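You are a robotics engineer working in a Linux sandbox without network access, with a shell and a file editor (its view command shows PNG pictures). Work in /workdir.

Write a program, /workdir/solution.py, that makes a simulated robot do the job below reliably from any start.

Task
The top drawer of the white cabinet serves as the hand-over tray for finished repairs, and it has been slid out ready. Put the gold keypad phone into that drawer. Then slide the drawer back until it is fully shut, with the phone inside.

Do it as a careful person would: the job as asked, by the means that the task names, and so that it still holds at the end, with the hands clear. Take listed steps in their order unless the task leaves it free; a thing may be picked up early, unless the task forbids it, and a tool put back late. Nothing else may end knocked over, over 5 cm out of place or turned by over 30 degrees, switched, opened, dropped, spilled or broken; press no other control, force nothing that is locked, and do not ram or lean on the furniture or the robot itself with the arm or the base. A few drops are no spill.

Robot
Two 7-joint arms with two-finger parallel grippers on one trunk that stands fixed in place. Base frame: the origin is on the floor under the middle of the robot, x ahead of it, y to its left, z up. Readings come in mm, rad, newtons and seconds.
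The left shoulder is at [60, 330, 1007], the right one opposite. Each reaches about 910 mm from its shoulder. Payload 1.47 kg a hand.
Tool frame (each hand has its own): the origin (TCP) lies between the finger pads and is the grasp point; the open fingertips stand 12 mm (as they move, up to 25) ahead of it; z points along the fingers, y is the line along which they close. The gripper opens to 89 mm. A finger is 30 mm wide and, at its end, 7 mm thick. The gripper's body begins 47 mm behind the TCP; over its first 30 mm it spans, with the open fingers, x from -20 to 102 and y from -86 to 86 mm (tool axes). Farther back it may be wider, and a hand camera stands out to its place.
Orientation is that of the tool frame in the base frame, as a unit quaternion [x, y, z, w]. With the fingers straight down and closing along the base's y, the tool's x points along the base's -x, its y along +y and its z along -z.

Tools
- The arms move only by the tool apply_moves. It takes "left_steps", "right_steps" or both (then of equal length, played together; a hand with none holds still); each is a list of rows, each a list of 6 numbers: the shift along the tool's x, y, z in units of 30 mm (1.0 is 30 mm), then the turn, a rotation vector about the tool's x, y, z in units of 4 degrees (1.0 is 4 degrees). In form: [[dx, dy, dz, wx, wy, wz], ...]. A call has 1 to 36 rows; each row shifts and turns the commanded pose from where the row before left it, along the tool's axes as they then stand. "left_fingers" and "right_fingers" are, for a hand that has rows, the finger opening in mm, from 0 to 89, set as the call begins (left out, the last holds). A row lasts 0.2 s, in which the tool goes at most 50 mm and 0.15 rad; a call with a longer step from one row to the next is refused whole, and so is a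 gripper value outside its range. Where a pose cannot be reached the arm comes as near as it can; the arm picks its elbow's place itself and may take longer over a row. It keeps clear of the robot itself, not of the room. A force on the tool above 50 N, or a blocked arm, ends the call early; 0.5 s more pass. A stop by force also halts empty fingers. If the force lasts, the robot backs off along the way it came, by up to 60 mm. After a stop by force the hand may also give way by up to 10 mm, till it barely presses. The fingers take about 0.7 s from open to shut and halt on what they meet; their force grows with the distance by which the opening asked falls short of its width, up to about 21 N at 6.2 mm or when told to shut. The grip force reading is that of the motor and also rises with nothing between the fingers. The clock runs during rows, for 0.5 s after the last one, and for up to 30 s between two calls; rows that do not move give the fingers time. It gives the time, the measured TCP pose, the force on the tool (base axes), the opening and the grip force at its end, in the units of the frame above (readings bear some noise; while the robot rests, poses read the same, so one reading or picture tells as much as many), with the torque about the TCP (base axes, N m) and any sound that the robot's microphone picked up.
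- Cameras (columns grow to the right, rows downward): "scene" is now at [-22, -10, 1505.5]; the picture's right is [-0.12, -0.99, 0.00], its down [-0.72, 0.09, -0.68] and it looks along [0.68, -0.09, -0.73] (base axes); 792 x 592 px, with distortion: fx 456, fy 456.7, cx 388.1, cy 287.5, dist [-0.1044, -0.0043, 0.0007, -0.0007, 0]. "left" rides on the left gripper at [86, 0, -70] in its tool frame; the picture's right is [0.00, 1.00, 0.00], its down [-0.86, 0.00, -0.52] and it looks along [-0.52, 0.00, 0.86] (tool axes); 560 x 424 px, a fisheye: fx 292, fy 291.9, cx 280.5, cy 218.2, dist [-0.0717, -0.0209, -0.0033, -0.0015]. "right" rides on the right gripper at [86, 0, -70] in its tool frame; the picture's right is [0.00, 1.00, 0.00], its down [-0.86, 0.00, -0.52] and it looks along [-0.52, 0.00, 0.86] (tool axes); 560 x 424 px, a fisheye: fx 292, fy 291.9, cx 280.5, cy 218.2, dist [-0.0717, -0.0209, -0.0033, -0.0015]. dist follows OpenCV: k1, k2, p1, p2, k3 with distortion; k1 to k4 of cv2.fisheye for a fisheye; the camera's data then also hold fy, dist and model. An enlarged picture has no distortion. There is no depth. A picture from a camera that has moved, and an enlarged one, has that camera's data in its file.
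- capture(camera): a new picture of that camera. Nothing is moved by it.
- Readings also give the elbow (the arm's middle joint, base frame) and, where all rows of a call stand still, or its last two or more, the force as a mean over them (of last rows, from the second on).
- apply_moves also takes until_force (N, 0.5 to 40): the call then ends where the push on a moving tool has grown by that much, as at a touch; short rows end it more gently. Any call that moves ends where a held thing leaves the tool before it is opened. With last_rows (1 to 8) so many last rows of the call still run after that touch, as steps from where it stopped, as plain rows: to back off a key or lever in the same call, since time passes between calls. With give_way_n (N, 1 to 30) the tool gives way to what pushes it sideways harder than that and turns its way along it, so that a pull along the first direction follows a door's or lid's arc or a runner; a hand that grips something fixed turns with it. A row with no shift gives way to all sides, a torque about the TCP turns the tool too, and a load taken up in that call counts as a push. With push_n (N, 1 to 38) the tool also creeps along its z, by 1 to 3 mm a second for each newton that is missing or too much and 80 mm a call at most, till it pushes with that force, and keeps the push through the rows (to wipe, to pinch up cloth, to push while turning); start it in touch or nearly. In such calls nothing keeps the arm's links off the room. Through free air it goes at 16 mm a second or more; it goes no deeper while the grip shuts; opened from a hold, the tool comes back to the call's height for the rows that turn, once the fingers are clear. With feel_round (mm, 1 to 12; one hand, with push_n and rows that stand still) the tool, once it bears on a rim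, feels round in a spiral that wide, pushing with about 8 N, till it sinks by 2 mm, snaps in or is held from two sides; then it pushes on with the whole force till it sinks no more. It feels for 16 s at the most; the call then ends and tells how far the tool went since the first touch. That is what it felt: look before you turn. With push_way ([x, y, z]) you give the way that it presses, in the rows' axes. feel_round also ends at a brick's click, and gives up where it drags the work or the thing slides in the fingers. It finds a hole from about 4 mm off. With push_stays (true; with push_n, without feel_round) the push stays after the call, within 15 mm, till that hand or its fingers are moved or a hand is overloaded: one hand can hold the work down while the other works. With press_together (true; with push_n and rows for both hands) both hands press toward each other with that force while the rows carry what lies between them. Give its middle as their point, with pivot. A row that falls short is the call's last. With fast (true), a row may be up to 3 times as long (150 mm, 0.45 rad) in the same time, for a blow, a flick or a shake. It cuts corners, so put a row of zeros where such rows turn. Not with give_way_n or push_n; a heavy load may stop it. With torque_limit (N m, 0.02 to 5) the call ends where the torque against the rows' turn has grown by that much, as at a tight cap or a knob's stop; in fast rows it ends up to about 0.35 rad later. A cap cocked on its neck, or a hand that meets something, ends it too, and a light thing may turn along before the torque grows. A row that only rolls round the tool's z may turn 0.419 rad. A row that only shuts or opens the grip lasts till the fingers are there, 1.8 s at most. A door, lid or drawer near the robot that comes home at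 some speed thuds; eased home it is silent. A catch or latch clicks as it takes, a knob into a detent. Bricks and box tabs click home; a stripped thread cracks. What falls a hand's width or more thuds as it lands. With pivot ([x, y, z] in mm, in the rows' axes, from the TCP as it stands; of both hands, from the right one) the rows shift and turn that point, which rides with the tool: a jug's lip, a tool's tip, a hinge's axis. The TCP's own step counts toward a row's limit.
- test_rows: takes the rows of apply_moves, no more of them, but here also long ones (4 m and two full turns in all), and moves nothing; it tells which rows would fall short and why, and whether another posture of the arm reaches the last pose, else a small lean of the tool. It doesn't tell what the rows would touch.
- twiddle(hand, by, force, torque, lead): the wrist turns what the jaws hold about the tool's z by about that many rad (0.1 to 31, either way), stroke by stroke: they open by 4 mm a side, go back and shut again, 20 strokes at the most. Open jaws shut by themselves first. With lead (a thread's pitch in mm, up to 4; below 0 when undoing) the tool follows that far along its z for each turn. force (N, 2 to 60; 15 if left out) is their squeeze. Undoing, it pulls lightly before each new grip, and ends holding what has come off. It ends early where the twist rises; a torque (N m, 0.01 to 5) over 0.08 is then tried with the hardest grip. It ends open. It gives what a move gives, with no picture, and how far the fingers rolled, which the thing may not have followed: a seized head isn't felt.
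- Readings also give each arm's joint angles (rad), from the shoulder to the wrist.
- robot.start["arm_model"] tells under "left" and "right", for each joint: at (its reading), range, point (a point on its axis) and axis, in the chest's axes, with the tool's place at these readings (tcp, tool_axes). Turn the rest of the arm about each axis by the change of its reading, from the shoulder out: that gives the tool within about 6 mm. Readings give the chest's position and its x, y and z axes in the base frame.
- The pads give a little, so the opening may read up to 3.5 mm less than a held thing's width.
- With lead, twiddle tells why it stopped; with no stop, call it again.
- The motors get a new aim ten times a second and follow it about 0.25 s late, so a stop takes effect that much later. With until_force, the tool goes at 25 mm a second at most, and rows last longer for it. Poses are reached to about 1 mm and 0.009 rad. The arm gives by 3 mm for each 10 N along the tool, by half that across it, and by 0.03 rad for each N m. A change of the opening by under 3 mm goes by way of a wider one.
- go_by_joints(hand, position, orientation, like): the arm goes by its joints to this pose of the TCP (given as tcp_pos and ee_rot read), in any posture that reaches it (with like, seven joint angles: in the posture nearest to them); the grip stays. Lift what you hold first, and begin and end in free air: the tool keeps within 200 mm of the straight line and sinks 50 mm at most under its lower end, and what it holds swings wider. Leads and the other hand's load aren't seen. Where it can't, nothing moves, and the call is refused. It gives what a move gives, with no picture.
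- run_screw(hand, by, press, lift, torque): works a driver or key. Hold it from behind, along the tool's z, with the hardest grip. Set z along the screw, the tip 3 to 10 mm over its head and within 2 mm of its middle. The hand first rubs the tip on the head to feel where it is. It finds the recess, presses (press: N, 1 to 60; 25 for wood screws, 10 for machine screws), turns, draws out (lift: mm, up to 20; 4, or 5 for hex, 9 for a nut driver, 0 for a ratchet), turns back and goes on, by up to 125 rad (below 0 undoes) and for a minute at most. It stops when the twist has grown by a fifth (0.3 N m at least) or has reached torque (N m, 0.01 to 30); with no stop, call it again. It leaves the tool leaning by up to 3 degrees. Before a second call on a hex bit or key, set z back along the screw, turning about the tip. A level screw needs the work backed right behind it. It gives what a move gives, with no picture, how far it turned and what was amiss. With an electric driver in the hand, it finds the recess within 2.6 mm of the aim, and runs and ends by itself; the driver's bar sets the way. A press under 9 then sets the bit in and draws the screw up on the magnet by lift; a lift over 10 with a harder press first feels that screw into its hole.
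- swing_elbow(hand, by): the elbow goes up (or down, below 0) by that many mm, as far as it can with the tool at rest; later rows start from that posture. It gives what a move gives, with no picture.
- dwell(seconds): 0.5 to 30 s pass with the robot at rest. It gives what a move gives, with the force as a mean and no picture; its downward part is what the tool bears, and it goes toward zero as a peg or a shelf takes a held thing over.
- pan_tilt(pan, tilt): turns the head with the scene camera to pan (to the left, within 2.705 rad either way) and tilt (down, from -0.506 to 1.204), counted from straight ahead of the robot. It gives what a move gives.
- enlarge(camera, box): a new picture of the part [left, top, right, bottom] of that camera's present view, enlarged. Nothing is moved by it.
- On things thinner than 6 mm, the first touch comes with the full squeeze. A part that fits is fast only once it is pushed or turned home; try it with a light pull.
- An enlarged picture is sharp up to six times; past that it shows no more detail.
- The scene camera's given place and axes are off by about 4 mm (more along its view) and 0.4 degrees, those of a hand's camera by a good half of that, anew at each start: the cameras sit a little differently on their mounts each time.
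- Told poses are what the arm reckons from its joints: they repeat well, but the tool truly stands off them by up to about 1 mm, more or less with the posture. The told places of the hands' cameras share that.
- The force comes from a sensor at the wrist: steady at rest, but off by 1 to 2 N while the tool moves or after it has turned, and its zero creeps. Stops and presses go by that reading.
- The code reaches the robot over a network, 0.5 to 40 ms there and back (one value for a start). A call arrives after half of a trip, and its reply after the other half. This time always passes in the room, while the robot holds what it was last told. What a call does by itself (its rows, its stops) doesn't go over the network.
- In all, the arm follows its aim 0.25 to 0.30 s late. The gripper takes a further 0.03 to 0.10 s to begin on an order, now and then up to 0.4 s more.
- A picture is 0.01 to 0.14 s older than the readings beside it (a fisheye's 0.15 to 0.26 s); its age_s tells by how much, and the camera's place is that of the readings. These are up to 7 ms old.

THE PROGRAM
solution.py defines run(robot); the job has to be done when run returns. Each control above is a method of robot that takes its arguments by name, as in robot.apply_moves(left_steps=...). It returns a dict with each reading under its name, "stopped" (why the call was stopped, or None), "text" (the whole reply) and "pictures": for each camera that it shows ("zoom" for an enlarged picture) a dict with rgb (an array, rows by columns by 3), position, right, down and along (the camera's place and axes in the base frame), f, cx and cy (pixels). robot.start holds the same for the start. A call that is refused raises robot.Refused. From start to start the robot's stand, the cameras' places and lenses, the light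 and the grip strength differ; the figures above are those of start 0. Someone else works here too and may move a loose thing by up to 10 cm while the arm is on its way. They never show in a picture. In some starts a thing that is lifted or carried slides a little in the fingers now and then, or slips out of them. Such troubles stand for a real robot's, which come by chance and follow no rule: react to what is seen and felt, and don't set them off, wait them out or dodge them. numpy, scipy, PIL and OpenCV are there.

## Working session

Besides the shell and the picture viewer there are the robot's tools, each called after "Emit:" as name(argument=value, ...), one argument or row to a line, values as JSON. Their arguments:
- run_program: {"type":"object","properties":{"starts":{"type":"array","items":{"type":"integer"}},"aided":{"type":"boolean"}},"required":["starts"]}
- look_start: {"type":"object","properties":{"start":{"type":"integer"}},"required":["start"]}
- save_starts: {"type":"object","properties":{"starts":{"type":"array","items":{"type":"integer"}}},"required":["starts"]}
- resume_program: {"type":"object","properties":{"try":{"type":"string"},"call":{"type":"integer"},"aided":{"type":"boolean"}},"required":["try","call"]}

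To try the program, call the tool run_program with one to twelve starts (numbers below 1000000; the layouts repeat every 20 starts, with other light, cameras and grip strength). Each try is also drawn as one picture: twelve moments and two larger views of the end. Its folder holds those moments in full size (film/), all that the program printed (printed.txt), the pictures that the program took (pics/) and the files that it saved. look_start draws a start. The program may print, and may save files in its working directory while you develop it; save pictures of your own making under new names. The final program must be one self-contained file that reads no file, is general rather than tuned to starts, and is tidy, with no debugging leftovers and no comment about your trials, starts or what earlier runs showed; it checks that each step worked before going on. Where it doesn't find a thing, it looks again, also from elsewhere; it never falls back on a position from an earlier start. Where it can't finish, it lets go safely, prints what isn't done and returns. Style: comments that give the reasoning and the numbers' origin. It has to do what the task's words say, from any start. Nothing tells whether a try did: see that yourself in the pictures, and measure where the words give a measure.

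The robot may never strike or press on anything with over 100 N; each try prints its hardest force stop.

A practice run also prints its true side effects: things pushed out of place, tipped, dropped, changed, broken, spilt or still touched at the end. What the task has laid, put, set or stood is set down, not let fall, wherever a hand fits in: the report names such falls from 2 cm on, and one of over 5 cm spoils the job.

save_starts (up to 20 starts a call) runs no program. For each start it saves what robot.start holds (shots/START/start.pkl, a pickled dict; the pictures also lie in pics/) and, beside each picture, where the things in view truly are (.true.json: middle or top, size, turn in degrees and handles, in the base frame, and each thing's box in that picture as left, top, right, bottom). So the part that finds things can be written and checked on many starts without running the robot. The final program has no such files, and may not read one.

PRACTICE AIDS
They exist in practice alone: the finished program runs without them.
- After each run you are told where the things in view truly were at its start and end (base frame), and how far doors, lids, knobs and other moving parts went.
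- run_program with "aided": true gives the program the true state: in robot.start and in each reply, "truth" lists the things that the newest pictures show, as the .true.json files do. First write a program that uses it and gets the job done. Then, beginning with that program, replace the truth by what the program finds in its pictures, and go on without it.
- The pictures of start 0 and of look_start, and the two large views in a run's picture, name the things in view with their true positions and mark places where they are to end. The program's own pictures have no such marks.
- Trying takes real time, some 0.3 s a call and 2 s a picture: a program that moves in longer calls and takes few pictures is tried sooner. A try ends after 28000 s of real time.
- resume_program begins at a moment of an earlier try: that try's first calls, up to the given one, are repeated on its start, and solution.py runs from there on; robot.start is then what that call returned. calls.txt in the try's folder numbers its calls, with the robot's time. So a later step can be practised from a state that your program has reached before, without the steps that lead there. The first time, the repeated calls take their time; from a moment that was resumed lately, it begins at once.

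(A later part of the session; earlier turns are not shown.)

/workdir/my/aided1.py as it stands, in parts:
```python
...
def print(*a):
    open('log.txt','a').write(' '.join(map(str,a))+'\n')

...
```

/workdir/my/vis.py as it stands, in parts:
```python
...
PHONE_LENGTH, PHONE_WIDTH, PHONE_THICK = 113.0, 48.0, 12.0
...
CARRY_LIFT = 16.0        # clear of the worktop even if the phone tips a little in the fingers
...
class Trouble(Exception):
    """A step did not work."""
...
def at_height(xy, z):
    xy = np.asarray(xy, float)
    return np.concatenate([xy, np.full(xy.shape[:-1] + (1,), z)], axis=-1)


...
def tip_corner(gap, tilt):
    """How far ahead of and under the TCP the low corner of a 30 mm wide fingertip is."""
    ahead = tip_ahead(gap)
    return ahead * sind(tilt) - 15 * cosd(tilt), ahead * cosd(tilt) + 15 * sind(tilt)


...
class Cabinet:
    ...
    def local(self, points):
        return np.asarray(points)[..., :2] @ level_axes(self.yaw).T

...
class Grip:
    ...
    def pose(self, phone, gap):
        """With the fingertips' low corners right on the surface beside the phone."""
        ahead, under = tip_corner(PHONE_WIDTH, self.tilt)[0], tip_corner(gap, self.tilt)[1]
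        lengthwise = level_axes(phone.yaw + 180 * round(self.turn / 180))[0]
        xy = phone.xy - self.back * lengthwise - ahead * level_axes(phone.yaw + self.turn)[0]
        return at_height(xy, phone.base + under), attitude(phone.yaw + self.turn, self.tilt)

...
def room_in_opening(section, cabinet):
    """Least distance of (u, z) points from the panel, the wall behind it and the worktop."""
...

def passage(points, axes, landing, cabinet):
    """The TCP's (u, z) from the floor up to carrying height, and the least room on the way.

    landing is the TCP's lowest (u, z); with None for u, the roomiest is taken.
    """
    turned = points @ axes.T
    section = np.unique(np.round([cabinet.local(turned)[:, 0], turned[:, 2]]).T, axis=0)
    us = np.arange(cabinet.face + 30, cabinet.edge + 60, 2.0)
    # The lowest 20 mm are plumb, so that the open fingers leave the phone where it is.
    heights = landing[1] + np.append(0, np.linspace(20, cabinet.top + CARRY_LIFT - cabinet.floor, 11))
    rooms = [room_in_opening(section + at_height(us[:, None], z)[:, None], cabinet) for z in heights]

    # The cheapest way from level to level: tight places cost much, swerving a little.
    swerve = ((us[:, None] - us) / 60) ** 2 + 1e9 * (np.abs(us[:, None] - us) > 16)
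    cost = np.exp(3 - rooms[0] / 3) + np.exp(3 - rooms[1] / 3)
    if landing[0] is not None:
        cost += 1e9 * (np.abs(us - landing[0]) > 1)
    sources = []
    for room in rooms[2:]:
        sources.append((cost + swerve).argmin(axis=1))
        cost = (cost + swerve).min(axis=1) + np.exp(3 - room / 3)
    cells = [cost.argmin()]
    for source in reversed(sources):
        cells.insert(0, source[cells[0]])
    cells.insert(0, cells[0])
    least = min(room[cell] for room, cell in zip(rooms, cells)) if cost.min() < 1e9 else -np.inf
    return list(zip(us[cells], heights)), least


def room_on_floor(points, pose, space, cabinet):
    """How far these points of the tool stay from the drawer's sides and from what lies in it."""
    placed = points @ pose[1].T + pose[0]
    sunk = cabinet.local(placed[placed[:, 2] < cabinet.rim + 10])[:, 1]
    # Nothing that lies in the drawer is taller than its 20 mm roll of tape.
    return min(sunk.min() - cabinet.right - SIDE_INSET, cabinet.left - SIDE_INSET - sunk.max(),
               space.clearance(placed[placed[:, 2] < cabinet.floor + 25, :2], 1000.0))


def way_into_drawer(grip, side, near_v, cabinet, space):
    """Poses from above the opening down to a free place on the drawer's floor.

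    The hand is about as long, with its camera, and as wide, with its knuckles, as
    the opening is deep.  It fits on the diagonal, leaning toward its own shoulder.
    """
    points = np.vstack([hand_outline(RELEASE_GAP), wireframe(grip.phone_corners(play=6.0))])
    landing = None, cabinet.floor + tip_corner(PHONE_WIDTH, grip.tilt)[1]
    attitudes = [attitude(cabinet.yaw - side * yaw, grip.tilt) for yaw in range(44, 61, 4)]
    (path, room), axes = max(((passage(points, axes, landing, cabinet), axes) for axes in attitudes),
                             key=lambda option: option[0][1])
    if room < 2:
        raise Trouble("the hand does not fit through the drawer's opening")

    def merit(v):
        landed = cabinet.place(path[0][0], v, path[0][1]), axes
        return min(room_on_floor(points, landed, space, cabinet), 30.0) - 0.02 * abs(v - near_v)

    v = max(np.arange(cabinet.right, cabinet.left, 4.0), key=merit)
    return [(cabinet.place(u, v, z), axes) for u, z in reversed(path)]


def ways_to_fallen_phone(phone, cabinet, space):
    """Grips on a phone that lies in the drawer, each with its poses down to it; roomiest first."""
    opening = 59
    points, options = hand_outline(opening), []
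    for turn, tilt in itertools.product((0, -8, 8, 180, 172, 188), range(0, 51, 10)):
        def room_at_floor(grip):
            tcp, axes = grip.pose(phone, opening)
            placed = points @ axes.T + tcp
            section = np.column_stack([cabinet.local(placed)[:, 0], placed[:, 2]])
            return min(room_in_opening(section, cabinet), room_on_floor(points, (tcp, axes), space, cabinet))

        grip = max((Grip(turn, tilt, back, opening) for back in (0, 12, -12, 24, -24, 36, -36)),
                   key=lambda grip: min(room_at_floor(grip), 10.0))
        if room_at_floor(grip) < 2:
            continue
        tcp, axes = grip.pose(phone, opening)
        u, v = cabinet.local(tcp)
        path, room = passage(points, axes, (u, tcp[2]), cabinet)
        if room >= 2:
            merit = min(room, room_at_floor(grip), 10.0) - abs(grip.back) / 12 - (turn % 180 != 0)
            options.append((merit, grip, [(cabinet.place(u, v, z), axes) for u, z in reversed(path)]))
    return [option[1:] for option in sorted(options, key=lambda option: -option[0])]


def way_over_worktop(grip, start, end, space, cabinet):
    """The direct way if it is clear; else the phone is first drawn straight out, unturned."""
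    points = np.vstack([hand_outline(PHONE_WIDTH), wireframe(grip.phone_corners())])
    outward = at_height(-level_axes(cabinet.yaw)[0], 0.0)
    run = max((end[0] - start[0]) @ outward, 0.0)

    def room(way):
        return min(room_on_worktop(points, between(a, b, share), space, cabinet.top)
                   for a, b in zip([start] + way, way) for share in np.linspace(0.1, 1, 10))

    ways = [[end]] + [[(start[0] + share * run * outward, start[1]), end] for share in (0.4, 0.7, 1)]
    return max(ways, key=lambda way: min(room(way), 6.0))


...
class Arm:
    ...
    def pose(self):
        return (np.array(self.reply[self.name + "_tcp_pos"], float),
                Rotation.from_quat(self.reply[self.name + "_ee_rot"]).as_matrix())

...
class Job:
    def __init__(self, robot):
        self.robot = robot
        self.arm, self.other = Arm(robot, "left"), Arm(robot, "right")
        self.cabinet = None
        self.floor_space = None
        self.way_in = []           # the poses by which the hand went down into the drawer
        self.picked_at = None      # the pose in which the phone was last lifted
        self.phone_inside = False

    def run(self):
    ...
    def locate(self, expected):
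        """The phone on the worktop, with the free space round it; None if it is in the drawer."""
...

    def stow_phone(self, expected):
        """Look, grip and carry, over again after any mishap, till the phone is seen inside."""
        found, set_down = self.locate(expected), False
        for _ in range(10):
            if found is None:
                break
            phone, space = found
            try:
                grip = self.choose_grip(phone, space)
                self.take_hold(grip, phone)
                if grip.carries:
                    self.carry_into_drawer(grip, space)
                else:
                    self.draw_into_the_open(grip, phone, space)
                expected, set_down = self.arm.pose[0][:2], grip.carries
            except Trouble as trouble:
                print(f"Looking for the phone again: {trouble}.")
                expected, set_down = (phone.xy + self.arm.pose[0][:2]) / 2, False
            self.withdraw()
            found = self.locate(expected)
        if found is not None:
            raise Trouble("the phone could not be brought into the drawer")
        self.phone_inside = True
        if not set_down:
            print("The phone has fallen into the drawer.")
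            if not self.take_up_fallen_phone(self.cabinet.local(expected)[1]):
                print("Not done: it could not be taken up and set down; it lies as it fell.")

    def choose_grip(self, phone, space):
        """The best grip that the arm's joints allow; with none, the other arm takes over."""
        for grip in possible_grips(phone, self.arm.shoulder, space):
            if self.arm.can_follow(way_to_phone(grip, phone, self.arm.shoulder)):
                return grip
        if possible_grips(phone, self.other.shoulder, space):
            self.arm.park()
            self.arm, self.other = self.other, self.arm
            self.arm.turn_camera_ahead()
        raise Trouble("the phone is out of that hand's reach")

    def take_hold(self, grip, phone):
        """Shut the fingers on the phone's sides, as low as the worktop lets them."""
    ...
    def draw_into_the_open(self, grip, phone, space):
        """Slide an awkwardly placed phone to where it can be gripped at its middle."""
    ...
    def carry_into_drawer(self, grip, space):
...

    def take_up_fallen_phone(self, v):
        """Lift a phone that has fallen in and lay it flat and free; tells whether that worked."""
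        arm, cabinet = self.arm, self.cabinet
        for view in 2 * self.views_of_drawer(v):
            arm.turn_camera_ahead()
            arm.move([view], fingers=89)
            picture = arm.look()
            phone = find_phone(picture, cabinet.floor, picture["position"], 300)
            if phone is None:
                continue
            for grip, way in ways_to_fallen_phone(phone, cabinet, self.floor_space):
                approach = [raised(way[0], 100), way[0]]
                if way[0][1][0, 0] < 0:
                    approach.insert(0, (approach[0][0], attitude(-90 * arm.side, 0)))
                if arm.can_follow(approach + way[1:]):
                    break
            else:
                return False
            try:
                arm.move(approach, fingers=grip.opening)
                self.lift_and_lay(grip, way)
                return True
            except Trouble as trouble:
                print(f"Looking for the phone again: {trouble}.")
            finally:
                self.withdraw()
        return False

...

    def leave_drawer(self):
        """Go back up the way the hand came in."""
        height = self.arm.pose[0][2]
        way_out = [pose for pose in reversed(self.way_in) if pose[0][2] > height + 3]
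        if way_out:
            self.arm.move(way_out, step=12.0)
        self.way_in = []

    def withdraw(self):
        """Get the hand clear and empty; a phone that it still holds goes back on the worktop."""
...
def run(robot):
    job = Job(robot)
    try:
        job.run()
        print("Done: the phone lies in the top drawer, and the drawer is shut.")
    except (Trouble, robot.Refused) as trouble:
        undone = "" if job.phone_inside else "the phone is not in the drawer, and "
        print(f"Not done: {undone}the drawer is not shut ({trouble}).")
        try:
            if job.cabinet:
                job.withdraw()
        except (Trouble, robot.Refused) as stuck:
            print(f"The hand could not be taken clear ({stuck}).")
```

```bash
cd /workdir && cat src/p2_vision.py
```

```text
# ---------------------------------------------------------------- pictures

def project(picture, points):
    """Pixel places of points, by OpenCV's lens models; far outside for points out of sight."""
    axes = np.array([picture["right"], picture["down"], picture["along"]], float)
    x, y, z = np.moveaxis((points - picture["position"]) @ axes.T, -1, 0)
    k = picture.get("dist")
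    radius = np.hypot(x, y) + 1e-9
    angle = np.arctan2(radius, z)
    # Both lens polynomials fold back into the picture beyond the field of view.
    if picture.get("model") == "fisheye":
        hidden = angle > 1.35
        bent = angle * np.polyval([k[3], k[2], k[1], k[0], 1.0], angle ** 2)
        x, y = x / radius * bent, y / radius * bent
    else:
        hidden = angle > 1.0
        x, y = x / np.maximum(z, 1.0), y / np.maximum(z, 1.0)
        if k is not None:
            r2 = x * x + y * y
            gain = np.polyval([k[4], k[1], k[0], 1.0], r2)
            x, y = (x * gain + 2 * k[2] * x * y + k[3] * (r2 + 2 * x * x),
                    y * gain + 2 * k[3] * x * y + k[2] * (r2 + 2 * y * y))
    pixels = np.stack([x * picture["f"] + picture["cx"],
                       y * picture.get("fy", picture["f"]) + picture["cy"]], axis=-1)
    pixels[hidden] = -1e4
    return pixels.astype(np.float32)


def usable_pixels(picture, parts):
    """Mask of a hand camera's pixels that show the room, not the black rim or these parts."""
    mask = np.zeros(picture["rgb"].shape[:2], np.uint8)
    cv2.circle(mask, (round(picture["cx"]), round(picture["cy"])),
               round(0.475 * mask.shape[1]), 1, -1)
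    for part in parts:
        pixels = project(picture, wireframe(part))
        pixels = pixels[pixels[:, 0] > -1e3]
        if len(pixels) > 2:
            cv2.fillConvexPoly(mask, cv2.convexHull(pixels.astype(np.int32)), 0)
    # The camera's play on its mount shifts the nearby fingers by about 10 pixels.
    return cv2.erode(mask, np.ones((21, 21), np.uint8))


class Grid:
    """A level raster of 1 mm cells: rows go along yaw (u), columns to its left (v)."""

    def __init__(self, origin, yaw, u_range, v_range):
        self.origin, self.axes = np.asarray(origin, float)[:2], level_axes(yaw)
        self.u, self.v = np.arange(*u_range, 1.0), np.arange(*v_range, 1.0)
        self.xy = self.origin + np.stack(np.meshgrid(self.u, self.v, indexing="ij"), -1) @ self.axes

    def view(self, picture, z):
        """The picture as laid on this raster at height z, and which cells it shows."""
        pixels = project(picture, at_height(self.xy, z))
        usable = picture.get("usable", np.ones(picture["rgb"].shape[:2], np.uint8))
        rgb = cv2.remap(picture["rgb"].astype(np.float32), pixels, None, cv2.INTER_LINEAR)
        return rgb, cv2.remap(usable, pixels, None, cv2.INTER_NEAREST) > 0

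    def sample(self, field, xy, outside=np.nan):
        cells = (xy - self.origin) @ self.axes.T - (self.u[0], self.v[0])
        return ndimage.map_coordinates(field, np.moveaxis(cells, -1, 0), order=1, cval=outside)


def square(centre, half):
    return Grid(centre, 0.0, (-half, half), (-half, half))


def blur(image, sigma):
    return cv2.GaussianBlur(np.asarray(image, np.float32), (0, 0), sigma)


def opened(mask, size):
    disc = cv2.getStructuringElement(cv2.MORPH_ELLIPSE, (size, size))
    return cv2.morphologyEx(mask.astype(np.uint8), cv2.MORPH_OPEN, disc) > 0


def tints(rgb, seen):
    """log(R/G), log(G/B) and brightness, each relative to the background.

    The worktop and the drawer are grey or white and fill most of every view, so
    the median of the brighter half takes out the light's and the camera's cast.
    """
    logs = np.log(rgb + 4.0)
    red, yellow, grey = logs[..., 0] - logs[..., 1], logs[..., 1] - logs[..., 2], rgb.mean(-1)
    ground = seen & (grey >= np.median(grey[seen]))
    return (red - np.median(red[ground]), yellow - np.median(yellow[ground]),
            grey / max(np.median(grey[ground]), 1.0))


def rectangle_depth(xy, centre, yaw, length, width):
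    """How far inside a rectangle these places lie; below 0 outside."""
    local = np.abs((xy - centre) @ level_axes(yaw).T)
    return np.minimum(length / 2 - local[..., 0], width / 2 - local[..., 1])


def peak(values, places):
    """The place of the largest value, refined by a parabola through its neighbours."""
    i = int(np.clip(np.argmax(values), 1, len(values) - 2))
    a, b, c = values[i - 1:i + 2]
    shift = np.clip((a - c) / (2 * min(a - 2 * b + c, -1e-9)), -1, 1)
    return places[i] + shift * (places[1] - places[0])


# ---------------------------------------------------------------- the phone

@dataclass
class Phone:
    xy: np.ndarray
    yaw: float            # of its long sides
    base: float           # height of what it lies on
    scale: float = 1.0    # how large it looks there, against its true size
    score: float = 1.0    # the share of its rim that was made out


def is_gold(red, yellow, light):
    """The phone's shell is near (0.18, 0.28); yellow plastic has far less blue than that."""
    return ((red > 0.08) & (red < 0.36) & (yellow > 0.12) & (yellow < 0.55)
            & (yellow > 0.7 * red) & (light > 0.2))


def is_rimmed(red, yellow, light):
    """Within a faintly gold line: glare can whiten the keypad, but not the rounded rim."""
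    line = (red > 0.03) & (red + yellow > 0.12) & (yellow < 0.55) & (light > 0.1)
    return ndimage.binary_fill_holes(ndimage.binary_closing(line, iterations=3))


def gold_spots(picture, base, centre, half, test=is_gold):
    """Places of gold patches, from a third of a keypad to a whole phone, the largest first."""
    grid = square(centre, half)
    rgb, seen = grid.view(picture, base + PHONE_THICK)
    if seen.sum() < 5000:
        return []
    gold = opened(test(*tints(blur(rgb, 1.2), seen)) & seen, 11)
    count, labels, stats, _ = cv2.connectedComponentsWithStats(gold.astype(np.uint8))
    areas = stats[:, cv2.CC_STAT_AREA]
    return [grid.xy[labels == i] for i in sorted(range(1, count), key=lambda i: -areas[i])
            if 900 < areas[i] < 10000]


class Outline:
    """Fits the phone's gold rim, which runs all round it, near one place in a picture.

    Only colour counts: the fingers' shadows and the screen's glare hardly change it.
    """

    def __init__(self, picture, base, centre):
        self.grid, self.eye, self.base = square(centre, 135), picture["position"], base
        rgb, seen = self.grid.view(picture, base + PHONE_THICK)
        red, yellow, _ = tints(blur(rgb, 0.7), seen)
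        # The blurred border of a bright yellow thing would pass for a rim.
        seen &= ~ndimage.binary_dilation(opened(yellow > 0.75, 3), iterations=4)
        self.warmth = np.where(seen, np.clip(red + yellow, 0, 0.6), np.nan)

    def side_in_sight(self, middle, outward):
        """Seen at a slant, a side that faces the camera adds this much to the outline."""
        return max((self.eye[:2] - middle) @ outward, 0) * PHONE_THICK / (self.eye[2] - self.base)

    def edge(self, middle, outward, span):
        """How far outward of a supposed edge the gold ends, and how clearly; nan if hidden."""
        offsets = np.arange(-12.0, 12.1, 0.5)
        middle = middle + self.side_in_sight(middle, outward) * outward
        along = np.linspace(-span / 2, span / 2, 21)[:, None] * (-outward[1], outward[0])
        strip = self.grid.sample(self.warmth, middle + along + offsets[:, None, None] * outward)
        fall = np.ma.masked_invalid(strip[:-6] - strip[6:]).mean(axis=1)
        if np.ma.getmaskarray(fall)[np.abs(offsets[3:-3]) < 3].any():
            return 0.0, np.nan
        # Over these 3 mm the warmth falls by 0.4 beside the keypad, by 0.15 at a blurred rim.
        # The brownish screen has such an edge too, 8 mm farther in, so the outermost counts.
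        fall = fall.filled(0.0)
        steps, count = ndimage.label(fall >= 0.3 * fall.max())
        return peak(fall * (steps == count), offsets[3:-3]), np.clip((fall.max() - 0.04) / 0.08, 0, 1)

    def fit(self, centre, yaw, scale=1.0):
        """The phone that lies within about 10 mm of this guess, or None."""
        for _ in range(4):
            u, v = level_axes(yaw)
            length, width = scale * PHONE_LENGTH, scale * PHONE_WIDTH
            edges, ties = [], []
            # Each of six stretches of the rim ties shift, scale and turn together.
            for s in (1, -1):
                edges.append(self.edge(centre + s * u * length / 2, s * u, 0.6 * width))
                ties.append((s, 0, PHONE_LENGTH / 2, 0))
                for e in (length / 4, -length / 4):
                    edges.append(self.edge(centre + s * v * width / 2 + e * u, s * v, 0.35 * length))
                    ties.append((0, s, PHONE_WIDTH / 2, s * e))
            moves, clearness = np.array(edges).T
            weights = np.nan_to_num(clearness)
            if weights.sum() < 2.5 or weights[::3].max() < 0.5:
                return None
            # With one end and half the sides hidden, the damping leaves the turn as it was.
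            weighted = np.transpose(ties) * weights
            change = np.linalg.solve(weighted @ ties + np.diag([0.01, 0.01, 100, 300]), weighted @ moves)
            centre = centre + change[0] * u + change[1] * v
            scale, yaw = scale + change[2], yaw + np.degrees(change[3])
        misfit = np.abs(ties @ change - moves)
        # A hidden stretch speaks neither for nor against the fit.
        score = np.nan_to_num(clearness * np.exp(-(misfit / 4) ** 2), nan=0.7).mean()
        return Phone(centre, yaw, self.base, scale, score) if score > 0.75 else None

    def fit_round(self, spot):
        """The phone of which this gold patch is the keypad or the whole back, or None."""
        middle, sides, angle = cv2.minAreaRect(spot.astype(np.float32))
        phones = []
        # One of the patch's sides is an end of the phone, or its middle, where the screen begins.
        for quarter in range(4):
            yaw, scale = angle + 90 * quarter, sides[1 - quarter % 2] / PHONE_WIDTH
            u = level_axes(yaw)[0]
            near, far = (middle + s * u * sides[quarter % 2] / 2 for s in (-1, 1))
            from_end = near + u * (self.side_in_sight(near, -u) + scale * PHONE_LENGTH / 2)
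            phones += [self.fit(centre, yaw, scale) for centre in (from_end, far)]
        return best_of(phones)


def best_of(phones):
    return max(filter(None, phones), key=lambda phone: phone.score, default=None)


def outlines(picture, base, centre, half):
    """Whatever has the phone's outline, of any size, within half of centre."""
    return filter(None, (Outline(picture, base, spot.mean(axis=0)).fit_round(spot)
                         for test in (is_gold, is_rimmed)
                         for spot in gold_spots(picture, base, centre, half, test)[:4]))


def find_phone(picture, base, centre, half):
    """The phone, lying on a surface of known height, or None."""
    return best_of(phone for phone in outlines(picture, base, centre, half)
                   if abs(phone.scale - 1) < 0.1)


def find_phone_at_any_height(picture, centre, guess):
    """The phone, with the height of what it lies on told by how large it looks, or None."""
    phone = best_of(phone for phone in outlines(picture, guess, centre, 150)
                    if 0.7 < phone.scale < 1.4)
    if phone is None:
        return None
    eye = picture["position"]
    top = eye + (at_height(phone.xy, guess + PHONE_THICK) - eye) / phone.scale
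    return Phone(top[:2], phone.yaw, top[2] - PHONE_THICK)


# ---------------------------------------------------------------- the cabinet

@dataclass
class Cabinet:
    """Measures in the cabinet's own axes: u the way the drawer shuts, v to the left."""
    yaw: float
    top: float        # height of the worktop
    edge: float       # u of the worktop's front edge
    face: float       # u of the outer face of the drawer's front panel
    right: float      # v of the panel's ends
    left: float

    def place(self, u, v, z):
        return at_height(np.array([u, v]) @ level_axes(self.yaw), z)

    def local(self, points):
        return np.asarray(points)[..., :2] @ level_axes(self.yaw).T

    @property
    def rim(self):
        return self.top - RIM_DROP

    @property
    def floor(self):
        return self.rim - FLOOR_DROP


def speckle(grid, picture, z):
    """The fine pattern of a view, clipped so that a few strong edges do not outweigh it."""
    rgb, seen = grid.view(picture, z)
    grey = np.log(rgb.mean(-1) + 20.0)
    return np.clip(blur(grey, 1.0) - blur(grey, 4.0), -0.04, 0.04) * (blur(seen, 4.0) > 0.98)


def likeness(a, b):
    both = (a != 0) & (b != 0)
    return float(a[both] @ b[both] / (np.linalg.norm(a[both]) * np.linalg.norm(b[both]) + 1e-9))


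def worktop_height(first, second, phone):
    """The height at which the stone's speckle round the phone agrees in two views, or None."""
    grid = square(phone.xy, 120)
    heights = np.arange(phone.base - 60, phone.base + 60, 2.0)
    agreement = np.array([likeness(speckle(grid, first, z), speckle(grid, second, z))
                          for z in heights])
    return peak(agreement, heights) if agreement.max() > 0.3 else None


def camera_error(first, second, turn, top):
    """The level error of the camera's told place in the first of two views, or None.

    Between them the hand has turned about the vertical.  The error turns with the
    hand while the worktop stays, so the speckle seems to shift by their difference.
    """
    grid, margin = square(first["position"], 70), 12
    a, b = speckle(grid, first, top), speckle(grid, second, top)
    match = cv2.matchTemplate(b, a[margin:-margin, margin:-margin], cv2.TM_CCORR_NORMED)
    if match.max() < 0.3:
        return None
    row, column = np.unravel_index(np.argmax(match), match.shape)
    shifts = np.arange(-margin, margin + 1.0)
    shift = peak(match[:, column], shifts), peak(match[row], shifts)
    return np.linalg.solve(level_axes(turn).T - np.eye(2), shift)


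def row_quantiles(values, seen, share):
    """For each row that is seen over more than 60 mm, the value that this share lies below."""
    ranked, counts = np.sort(np.where(seen, values, np.nan), axis=1), seen.sum(axis=1)
    return np.where(counts > 60, ranked[np.arange(len(counts)), (share * counts).astype(int)], np.nan)


def brightening(grid, picture, z):
    """Steps of brightness along u; only edges that run right across the raster count."""
    rgb, seen = grid.view(picture, z)
    rows = row_quantiles(rgb.mean(-1), seen, 0.5)
    return np.nan_to_num(ndimage.gaussian_filter1d(rows, 1.2, order=1))


def cabinet_yaw(picture, z):
    """The direction across which the cabinet's long level edges look sharpest."""
    def sharpness(yaw):
        return np.sum(brightening(Grid(picture["position"], yaw, (-150, 150), (-180, 180)),
                                  picture, z) ** 2)

    rough = max(np.arange(-30.0, 31.0, 2.0), key=sharpness)
    yaws = rough + np.arange(-2.0, 2.1, 0.5)
    return peak([sharpness(yaw) for yaw in yaws], yaws)


def strip_under(picture, yaw):
    """A raster under the camera, in the cabinet's axes and narrower than the cabinet."""
    u, v = picture["position"][:2] @ level_axes(yaw).T
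    return Grid((0, 0), yaw, (u - 260, u + 200), (v - 200, v + 200))


def worktop_edge(picture, yaw, top):
    """u where the smooth drawer gives way to speckled stone, or None."""
    grid = strip_under(picture, yaw)
    rgb, seen = grid.view(picture, top)
    grey = blur(np.log(rgb.mean(-1) + 20.0), 0.8)
    # A second difference over 4 mm answers to the speckle, and not to shading.  Things
    # in the drawer answer too, but only in places, and the stone goes on for long.
    ripple = np.abs(2 * grey - np.roll(grey, 4, axis=1) - np.roll(grey, -4, axis=1))
    rough = row_quantiles(ndimage.median_filter(ripple, size=(1, 25)), seen, 0.35)
    windows = np.lib.stride_tricks.sliding_window_view(rough, 73)
    before, after = windows[:, :12].mean(axis=1), windows[:, 13:].reshape(-1, 5, 12).mean(axis=2)
    rise = np.nan_to_num(after[:, 0] - before) * (after.min(axis=1) > 1.5 * before + 0.005)
    return peak(rise, grid.u[12:]) if rise.max() > 0.012 else None


def panel_face(picture, yaw, rim, edge):
    """u of the outer face of the drawer's front panel, or None.

    From above, the panel's top is a bright strip with the dark room floor before it.
    """
    grid = strip_under(picture, yaw)
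    steps = brightening(grid, picture, rim)
    inner = np.interp(grid.u + PANEL_THICK, grid.u, -steps)
    strip = np.sqrt(np.maximum(steps, 0) * np.maximum(inner, 1)) * (grid.u < edge - 60)
    return peak(strip, grid.u) if strip.max() > 3 else None


def panel_ends(picture, yaw, face, rim):
    """v of the panel's right and left end: as far as its top outshines what lies before it."""
    eye_v = picture["position"][:2] @ level_axes(yaw)[1]
    grid = Grid((0, 0), yaw, (face - 20, face + 13.5), (eye_v - 500, eye_v + 500))
    rgb, seen = grid.view(picture, rim)
    grey = blur(rgb.mean(-1), 1.0)
    before, strip = grey[:16].min(axis=0), grey[-8:].mean(axis=0)
    middle = len(strip) // 2
    bright = (strip > 1.15 * before) & (strip > 0.6 * strip[middle]) & seen[-1]
    runs, _ = ndimage.label(ndimage.binary_closing(bright, np.ones(15)))
    run = grid.v[runs == runs[middle]]
    return (run[0], run[-1]) if runs[middle] and len(run) > 300 else None


def measure_cabinet(pictures, top):
    """The cabinet, from over the worktop's edge, the drawer and its panel; or None."""
    rim = top - RIM_DROP
    yaw = cabinet_yaw(pictures[2], rim)
    edge = worktop_edge(pictures[0], yaw, top)
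    # Only from nearly above does the worktop's front side not blur its edge.
    if edge is None or abs(edge - pictures[0]["position"][:2] @ level_axes(yaw)[0]) > 60:
        return None
    faces = [panel_face(picture, yaw, rim, edge) for picture in pictures[1:]]
    # Two views agree on the panel's place only if it is as high as the top drawer's.
    if None in faces or np.ptp(faces) > 5:
        return None
    ends = [panel_ends(picture, yaw, face, rim) for picture, face in zip(pictures[1:], faces)]
    ends = np.array([pair for pair in ends if pair])
    if not len(ends):
        return None
    # Something bright farther down may seem to lengthen the panel, but not in both views.
    return Cabinet(yaw, top, edge, faces[1], ends[:, 0].max(), ends[:, 1].min())


def phone_on_worktop(picture, cabinet):
    phone = find_phone(picture, cabinet.top, picture["position"], 300)
    return phone if phone and cabinet.local(phone.xy)[0] > cabinet.edge - 5 else None


def phone_in_drawer(picture, cabinet):
    """Whether the phone's gold shows between the drawer's walls, however it may lie there."""
    eye_u, eye_z = cabinet.local(picture["position"])[0], picture["position"][2]
    centre = cabinet.place(cabinet.edge, (cabinet.left + cabinet.right) / 2, 0.0)
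    for spot in gold_spots(picture, cabinet.floor, centre, 280):
        u, v = cabinet.local(spot.mean(axis=0))
        # The line of sight has to pass before the worktop's edge, or the gold lies on top.
        passing = eye_u + (u - eye_u) * (eye_z - cabinet.top) / (eye_z - cabinet.floor - PHONE_THICK)
        if (u > cabinet.face + PANEL_THICK and passing < cabinet.edge
                and cabinet.right + SIDE_INSET < v < cabinet.left - SIDE_INSET):
            return True
    return False


class FreeSpace:
    """Distance to the nearest thing on a level surface; below 0 within a thing."""

    def __init__(self, grid, taken):
        self.grid = grid
        self.distance = ndimage.distance_transform_edt(~taken) - ndimage.distance_transform_edt(taken)
        if not taken.any():
            self.distance[:] = 1000.0

    def clearance(self, xy, outside):
        return self.grid.sample(self.distance, np.atleast_2d(xy), outside).min()


def drawer_space(pictures, cabinet):
    """Free floor in the drawer; a hidden cell counts as the nearest one that was seen."""
    # The raster keeps 15 mm off the walls, whose shading would pass for things.
    grid = Grid((0, 0), cabinet.yaw, (cabinet.face + PANEL_THICK + WALL_THICK + 15, cabinet.edge + 35),
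                (cabinet.right + SIDE_INSET + 15, cabinet.left - SIDE_INSET - 15))
    known, taken = np.zeros((2,) + grid.xy.shape[:2], bool)
    for picture in pictures:
        rgb, seen = grid.view(picture, cabinet.floor + 5)
        eye_u, eye_z = cabinet.local(picture["position"])[0], picture["position"][2]

        def sight_line(z):
            return (eye_u + (grid.u - eye_u) * (eye_z - z) / (eye_z - cabinet.floor - 5))[:, None]

        seen &= sight_line(cabinet.rim) > cabinet.face + PANEL_THICK + 6
        seen &= np.maximum(sight_line(cabinet.top),
                           sight_line(cabinet.top - WORKTOP_THICK)) < cabinet.edge - 6
        if seen.sum() < 3000:
            continue
        red, yellow, light = tints(blur(rgb, 1.2), seen)
        # Shadows are soft; even a white thing has edges that stand out from its surroundings.
        surroundings = blur(light * seen, 5.0) / np.maximum(blur(seen, 5.0), 1e-3)
        thing = (np.hypot(red, yellow) > 0.15) | (light < 0.35) | (light < 0.92 * surroundings)
        taken |= opened(thing & seen, 3)
        known |= seen
    if known.mean() < 0.4:
        raise Trouble("the drawer's floor could not be seen")
    nearest = ndimage.distance_transform_edt(~known, return_distances=False, return_indices=True)
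    return FreeSpace(grid, taken[tuple(nearest)])


def worktop_space(picture, phone, cabinet):
    """Free worktop round the phone: whatever is coloured or dark stands on it."""
    grid = square(phone.xy, 230)
    rgb, seen = grid.view(picture, cabinet.top)
    red, yellow, light = tints(blur(rgb, 1.5), seen)
    # On the worktop's level the phone's top looks shifted away from the camera.
    eye = picture["position"]
    on_top = eye[:2] + (grid.xy - eye[:2]) * (1 - PHONE_THICK / (eye[2] - cabinet.top))
    itself = np.maximum(*(rectangle_depth(xy, phone.xy, phone.yaw, PHONE_LENGTH, PHONE_WIDTH)
                          for xy in (grid.xy, on_top))) > -4
    thing = (np.hypot(red, yellow) > 0.25) | (light < 0.42)
    on_worktop = cabinet.local(grid.xy)[..., 0] > cabinet.edge + 5
    return FreeSpace(grid, opened(thing & seen & on_worktop & ~itself, 9))
```

```bash
cd /workdir && ls runs/011_start25 && cat runs/011_start25/printed.txt && cat runs/011_start25/log.txt | head -80; cat src/dbg.py src/fallen.py build.sh
```

```text
calls.txt
film
film.png
log.txt
pics
printed.txt
solution.py
True
Done: the phone lies in the top drawer, and the drawer is shut.
mv r 470.5 [ 466.3  -40.  1030.2] -> [466.6, -39.5, 1029.8] {'fingers': 89}  gap 88.7 F [0.3, 0.0, 0.2] el [83.1, -347.0, 1303.0]  [([518.0, -43.0, 735.0], -123.0, 90)]
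find_phone Phone(xy=array([519.6, -41.2]), yaw=(147.5667734297172), base=728.0, scale=(1.008764320560031), score=(0.9998566006330302))
mv r 479.9 [519.3 -35.5 909.3] -> [520.2, -36.3, 910.5] {'fingers': 59}  gap 58.8 F [-1.1, 0.5, 0.5] el [172.1, -212.9, 1256.8]  [([518.0, -43.0, 735.0], -123.0, 90)]
choose_grip Grip(turn=0, tilt=10, back=0, opening=59)
mv r 486.0 [511.3 -35.5 771.3] -> [510.7, -35.2, 771.0] {'until_force': 5.0}  gap 58.8 F [0.1, -0.2, 0.2] el [201.0, -177.0, 1219.8]  [([518.0, -43.0, 735.0], -123.0, 90)]
mv r 488.3 [511.3 -35.5 735.3] -> [511.4, -35.0, 751.5] {'step': 3.0, 'until_force': 4.0} stopped in row 9 (right hand): the force on the tool changed by as much as  gap 58.8 F [-0.5, 0.0, -0.2] el [207.0, -170.0, 1211.0]  [([518.0, -43.0, 735.0], -123.0, 90)]
mv r 489.0 [511.3 -35.5 753.3] -> [511.1, -36.1, 753.6] {}  gap 58.8 F [-0.2, 0.2, -0.6] el [206.1, -171.0, 1211.9]  [([518.0, -43.0, 735.0], -123.0, 90)]
mv r 490.5 [511.1 -36.1 753.6] -> [511.0, -36.1, 753.6] {'fingers': 0}  gap 48.3 F [-0.1, -0.1, -0.2] el [206.1, -171.0, 1211.9]  [([519.0, -41.0, 735.0], -123.0, 90)]
mv r 491.7 [511.  -36.1 775.6] -> [511.6, -36.4, 776.1] {'step': 8.0}  gap 48.3 F [-0.1, 0.0, -1.4] el [198.0, -176.1, 1221.0]  [([520.0, -41.0, 758.0], -123.0, 90)]
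mv r 492.5 [511.3 -35.5 771.3] -> [510.8, -34.9, 770.8] {'until_force': 5.0}  gap 48.3 F [0.1, 0.0, -0.3] el [198.9, -174.3, 1218.9]  [([519.0, -40.0, 752.0], -123.0, 90)]
mv r 494.6 [511.3 -35.5 739.3] -> [512.0, -35.3, 753.8] {'step': 3.0, 'until_force': 4.0} stopped in row 8 (right hand): the force on the tool changed by as much as  gap 48.3 F [-0.1, 0.0, 0.4] el [205.1, -168.1, 1210.1]  [([520.0, -40.0, 735.0], -123.0, 90)]
mv r 495.6 [512.  -35.3 753.8] -> [511.2, -35.0, 753.7] {'fingers': 55.0}  gap 55.1 F [-0.3, 0.0, 0.0] el [206.0, -168.0, 1209.1]  [([520.0, -40.0, 735.0], -123.0, 90)]
mv r 500.5 [519.3 -35.5 909.3] -> [518.7, -36.0, 909.4] {'step': 12.0}  gap 55.1 F [0.2, 0.0, -0.2] el [167.9, -207.9, 1256.1]  [([520.0, -40.0, 735.0], -123.0, 90)]
mv r 501.9 [518.7 -36.  985. ] -> [519.0, -35.3, 984.8] {'step': 25.0}  gap 55.1 F [0.1, 0.1, -0.1] el [160.9, -222.7, 1264.9]  [([520.0, -40.0, 735.0], -123.0, 90)]
mv r 507.1 [519.  -35.3 984.8] -> [518.9, -35.1, 984.9] {'fingers': 89}  gap 88.7 F [0.5, -0.4, 0.1] el [125.0, -195.1, 1264.0]  [([520.0, -40.0, 735.0], -123.0, 90)]
mv r 510.4 [376.4  -7.5 864. ] -> [376.9, -8.2, 863.0] {'fingers': 0}  gap 0.0 F [1.1, -0.5, 0.2] el [68.0, -232.0, 1288.0]  [([520.0, -40.0, 735.0], -123.0, 90)]
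mv r 513.6 [376.4  -7.5 799. ] -> [375.5, -7.4, 799.1] {'until_force': 6.0}  gap 0.0 F [-0.3, 0.1, 0.2] el [55.1, -166.0, 1255.0]  [([520.0, -40.0, 735.0], -123.0, 90)]
MOVED nylon pry stick [186.   0.   0.] before 523.3
MOVED insulating tape [186.   0.   0.] before 523.3
MOVED marker pen [186.   0.   0.] before 523.3
mv r 523.3 [587.1  -7.5 799. ] -> [585.9, -6.9, 799.5] {'step': 5.0, 'until_force': 15.0}  gap 0.0 F [-1.2, -0.3, -0.8] el [142.9, -116.0, 1196.1]  [([706.0, -40.0, 735.0], -123.0, 90)]
MOVED nylon pry stick [14.  0.  0.] before 526.1
MOVED insulating tape [14.  0.  0.] before 526.1
MOVED marker pen [14.  0.  0.] before 526.1
mv r 526.1 [622.1  -7.5 799. ] -> [599.9, -6.5, 799.4] {'step': 2.0, 'until_force': 10.0} stopped in row 11 (right hand): the force on the tool changed by as much as gap 0.0 F [-0.3, -0.6, 0.7] el [148.9, -111.9, 1189.0] click [([720.0, -40.0, 735.0], -123.0, 90)]
mv r 527.6 [622.1  -7.5 799. ] -> [599.9, -6.5, 799.6] {'step': 2.0, 'until_force': 15.0} stopped in row 5 (right hand): the force on the tool changed by as much as  gap 0.0 F [-0.9, 0.0, 0.3] el [148.9, -111.0, 1188.8]  [([720.0, -40.0, 735.0], -123.0, 90)]
mv r 529.0 [584.9  -7.5 799. ] -> [585.1, -7.8, 799.2] {'step': 5.0}  gap 0.0 F [0.4, 0.3, 0.0] el [140.9, -113.9, 1195.1]  [([720.0, -40.0, 735.0], -123.0, 90)]
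mv r 531.4 [604.9  -7.5 799. ] -> [599.7, -7.4, 799.1] {'step': 2.0, 'until_force': 4.0} stopped in row 9 (right hand): the force on the tool changed by as much as  gap 0.0 F [-0.4, -0.5, -0.2] el [148.0, -110.0, 1188.1]  [([720.0, -40.0, 735.0], -123.0, 90)]
mv r 533.1 [479.7  -7.5 799. ] -> [479.5, -7.7, 798.9] {'step': 25.0}  gap 0.0 F [-0.4, -0.3, -0.1] el [85.9, -133.1, 1229.1]  [([720.0, -40.0, 735.0], -123.0, 90)]


# ---- practice-only logging
def _log(*a):
    with np.printoptions(precision=1, suppress=True, linewidth=250):
        open('log.txt', 'a').write(' '.join(map(str, a)).replace('np.float64','').replace('np.float32','') + '\n')
def _wrap(name):
    f = globals()[name]
    def g(*a, **k):
        r = f(*a, **k); _log(name, r); return r
    globals()[name] = g
for _n in ('find_phone', 'find_phone_at_any_height', 'worktop_height', 'camera_error', 'measure_cabinet', 'phone_in_drawer'):
    _wrap(_n)
_move = Arm.move; _seen = {}
def _mv(self, way, **k):
    try:
        return _move(self, way, **k)
    finally:
        r = self.reply; n = self.name
        for x in r.get('truth', []):
            if x['name'] in ('yellow dead cell tub', 'parcel scale', 'insulating tape', 'marker pen', 'nylon pry stick'):
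                c = np.array(x['centre']); o = _seen.setdefault(x['name'], c)
                if np.abs(c - o).max() > 1.5: _log('MOVED', x['name'], c - o, 'before', r['t']); _seen[x['name']] = c
        ph = [(x['centre'], x.get('yaw'), x.get('tilt')) for x in r.get('truth', []) if x['name'] == 'gold keypad phone']
        _log('mv', n[0], r['t'], way[-1][0], '->', r[n+'_tcp_pos'], k, (r['stopped'] or '')[:75], 'gap', r[n+'_finger_gap'], 'F', r[n+'_wrist_force'], 'el', r[n+'_elbow'], r.get('heard', ''), ph or '')
Arm.move = _mv
_la = Job.look_again
def _la2(self, phone):
    try:
        r = _la(self, phone); _log('find_phone', r); return r
    except Trouble:
        _log('LOOK_AGAIN None'); raise
Job.look_again = _la2

_cg = Job.choose_grip
def _cg2(self, *a):
    r = _cg(self, *a); _log('choose_grip', r); return r
Job.choose_grip = _cg2

def _cf(self, way):
    t = self.robot.test_rows(**{self.name + "_steps": self.rows(way, 100.0, 25.0)})['text']
    if 'fall short' in t: _log('CANNOT', t[:300])
    return 'fall short' not in t
Arm.can_follow = _cf
_le = Arm.lift_elbow
def _le2(self):
    e = self.reply[self.name + '_elbow']; _le(self)
    if e != self.reply[self.name + '_elbow']: _log('ELBOW', e, self.reply[self.name + '_elbow'], self.reply['stopped'])
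Arm.lift_elbow = _le2

def _run(self):
    self.arm, self.other = self.other, self.arm
    self.cabinet = Cabinet(0.0, 870.0, 600.0, 429.3, -306.0, 291.0)
    g = Grid((0, 0), 0, (470, 640), (-260, 240)); self.floor_space = FreeSpace(g, np.linalg.norm(g.xy - (550, -170), axis=-1) < 35)
    print(self.take_up_fallen_phone(-40.0))
    self.arm.turn_camera_ahead(); self.shut_drawer()
Job.run = _run
_ll = Job.lift_and_lay
def _ll2(self, grip, way): _log('choose_grip', grip); return _ll(self, grip, way)
Job.lift_and_lay = _ll2
_ai = Arm.__init__
def _ai2(self, robot, name):
    robot.start.setdefault('arm_model', {n: {'point': [[60, s * 330, 0]]} for n, s in (('left', 1), ('right', -1))})
    _ai(self, robot, name)
Arm.__init__ = _ai2
#!/bin/sh
cd /workdir; cat src/p1_head.py src/p2_vision.py src/p3_plan.py src/p4_job.py > my/vis.py; cp my/vis.py solution.py
for f in "$@"; do cat src/$f.py >> solution.py; done; python3 -m py_compile solution.py
```

```bash
cd /workdir && cp -r src src_bak_$(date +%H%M) && python3 - <<'EOF'
import re
p='src/p3_plan.py'; s=open(p).read()
a=s.index('def ways_to_fallen_phone'); b=s.index('def way_over_worktop')
s=s[:a]+s[b:]
a=s.index('def passage('); b=s.index('def room_on_floor')
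s=s[:a]+'''def passage(points, axes, lowest, cabinet):
    """The TCP's (u, z) from its lowest height up to carrying height, and the least room there."""
    turned = points @ axes.T
    section = np.unique(np.round([cabinet.local(turned)[:, 0], turned[:, 2]]).T, axis=0)
    us = np.arange(cabinet.face + 30, cabinet.edge + 60, 2.0)
    # The lowest 20 mm are plumb, so that the open fingers leave the phone where it is.
    heights = lowest + np.append(0, np.linspace(20, cabinet.top + CARRY_LIFT - cabinet.floor, 11))
    rooms = [room_in_opening(section + at_height(us[:, None], z)[:, None], cabinet) for z in heights]

    # The cheapest way from level to level: tight places cost much, swerving a little.
    swerve = ((us[:, None] - us) / 60) ** 2 + 1e9 * (np.abs(us[:, None] - us) > 16)
    cost = np.exp(3 - rooms[0] / 3) + np.exp(3 - rooms[1] / 3)
    sources = []
    for room in rooms[2:]:
        sources.append((cost + swerve).argmin(axis=1))
        cost = (cost + swerve).min(axis=1) + np.exp(3 - room / 3)
    cells = [cost.argmin()]
    for source in reversed(sources):
        cells.insert(0, source[cells[0]])
    cells.insert(0, cells[0])
    return list(zip(us[cells], heights)), min(room[cell] for room, cell in zip(rooms, cells))


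'''+s[b:]
s=s.replace("    landing = None, cabinet.floor + tip_corner(PHONE_WIDTH, grip.tilt)[1]\n","    lowest = cabinet.floor + tip_corner(PHONE_WIDTH, grip.tilt)[1]\n")
s=s.replace("passage(points, axes, landing, cabinet)","passage(points, axes, lowest, cabinet)")
open(p,'w').write(s)

p='src/p4_job.py'; s=open(p).read()
a=s.index('    def take_up_fallen_phone'); b=s.index('    def leave_drawer')
s=s[:a]+s[b:]
old=s[s.index('    def stow_phone'):s.index('    def choose_grip')]
new='''    def stow_phone(self, expected):
        """Look, grip and carry, over again after any mishap, till the phone is seen inside."""
        found = self.locate(expected)
        for _ in range(10):
            if found is None:
                break
            phone, space = found
            try:
                grip = self.choose_grip(phone, space)
                self.take_hold(grip, phone)
                if grip.carries:
                    self.carry_into_drawer(grip, space)
                else:
                    self.draw_into_the_open(grip, phone, space)
                expected, self.set_down = self.arm.pose[0][:2], grip.carries
            except Trouble as trouble:
                print(f"Looking for the phone again: {trouble}.")
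                expected, self.set_down = (phone.xy + self.arm.pose[0][:2]) / 2, False
            self.withdraw()
            found = self.locate(expected)
        if found is not None:
            raise Trouble("the phone could not be brought into the drawer")
        self.phone_inside = True

'''
s=s.replace(old,new)
s=s.replace("        self.phone_inside = False\n","        self.phone_inside = False  # it has been seen in the drawer ...\n        self.set_down = False      # ... and the hand let go of it only on the floor\n")
s=s.replace('''        print("Done: the phone lies in the top drawer, and the drawer is shut.")
''','''        print("The phone lies in the top drawer, and the drawer is shut.")
        if not job.set_down:
            print("Not done: the phone was not set down; it fell into the drawer.")
''')
open(p,'w').write(s)
EOF
./build.sh dbg; awk 'length>100{print FILENAME": "FNR": "length}' my/vis.py; python3 -m pyflakes my/vis.py 2>&1 | head
```

```text
my/vis.py: 300: 102
my/vis.py: 313: 101
my/vis.py: 321: 105
my/vis.py: 439: 102
my/vis.py: 539: 101
my/vis.py: 551: 102
my/vis.py: 562: 103
my/vis.py: 689: 101
my/vis.py: 712: 101
my/vis.py: 724: 101
my/vis.py: 781: 101
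my/vis.py: 856: 103
my/vis.py: 880: 101
my/vis.py: 953: 103
my/vis.py: 983: 104
my/vis.py: 1002: 101
my/vis.py: 1138: 101
my/vis.py: 1199: 102
python3.13: No module named pyflakes
```

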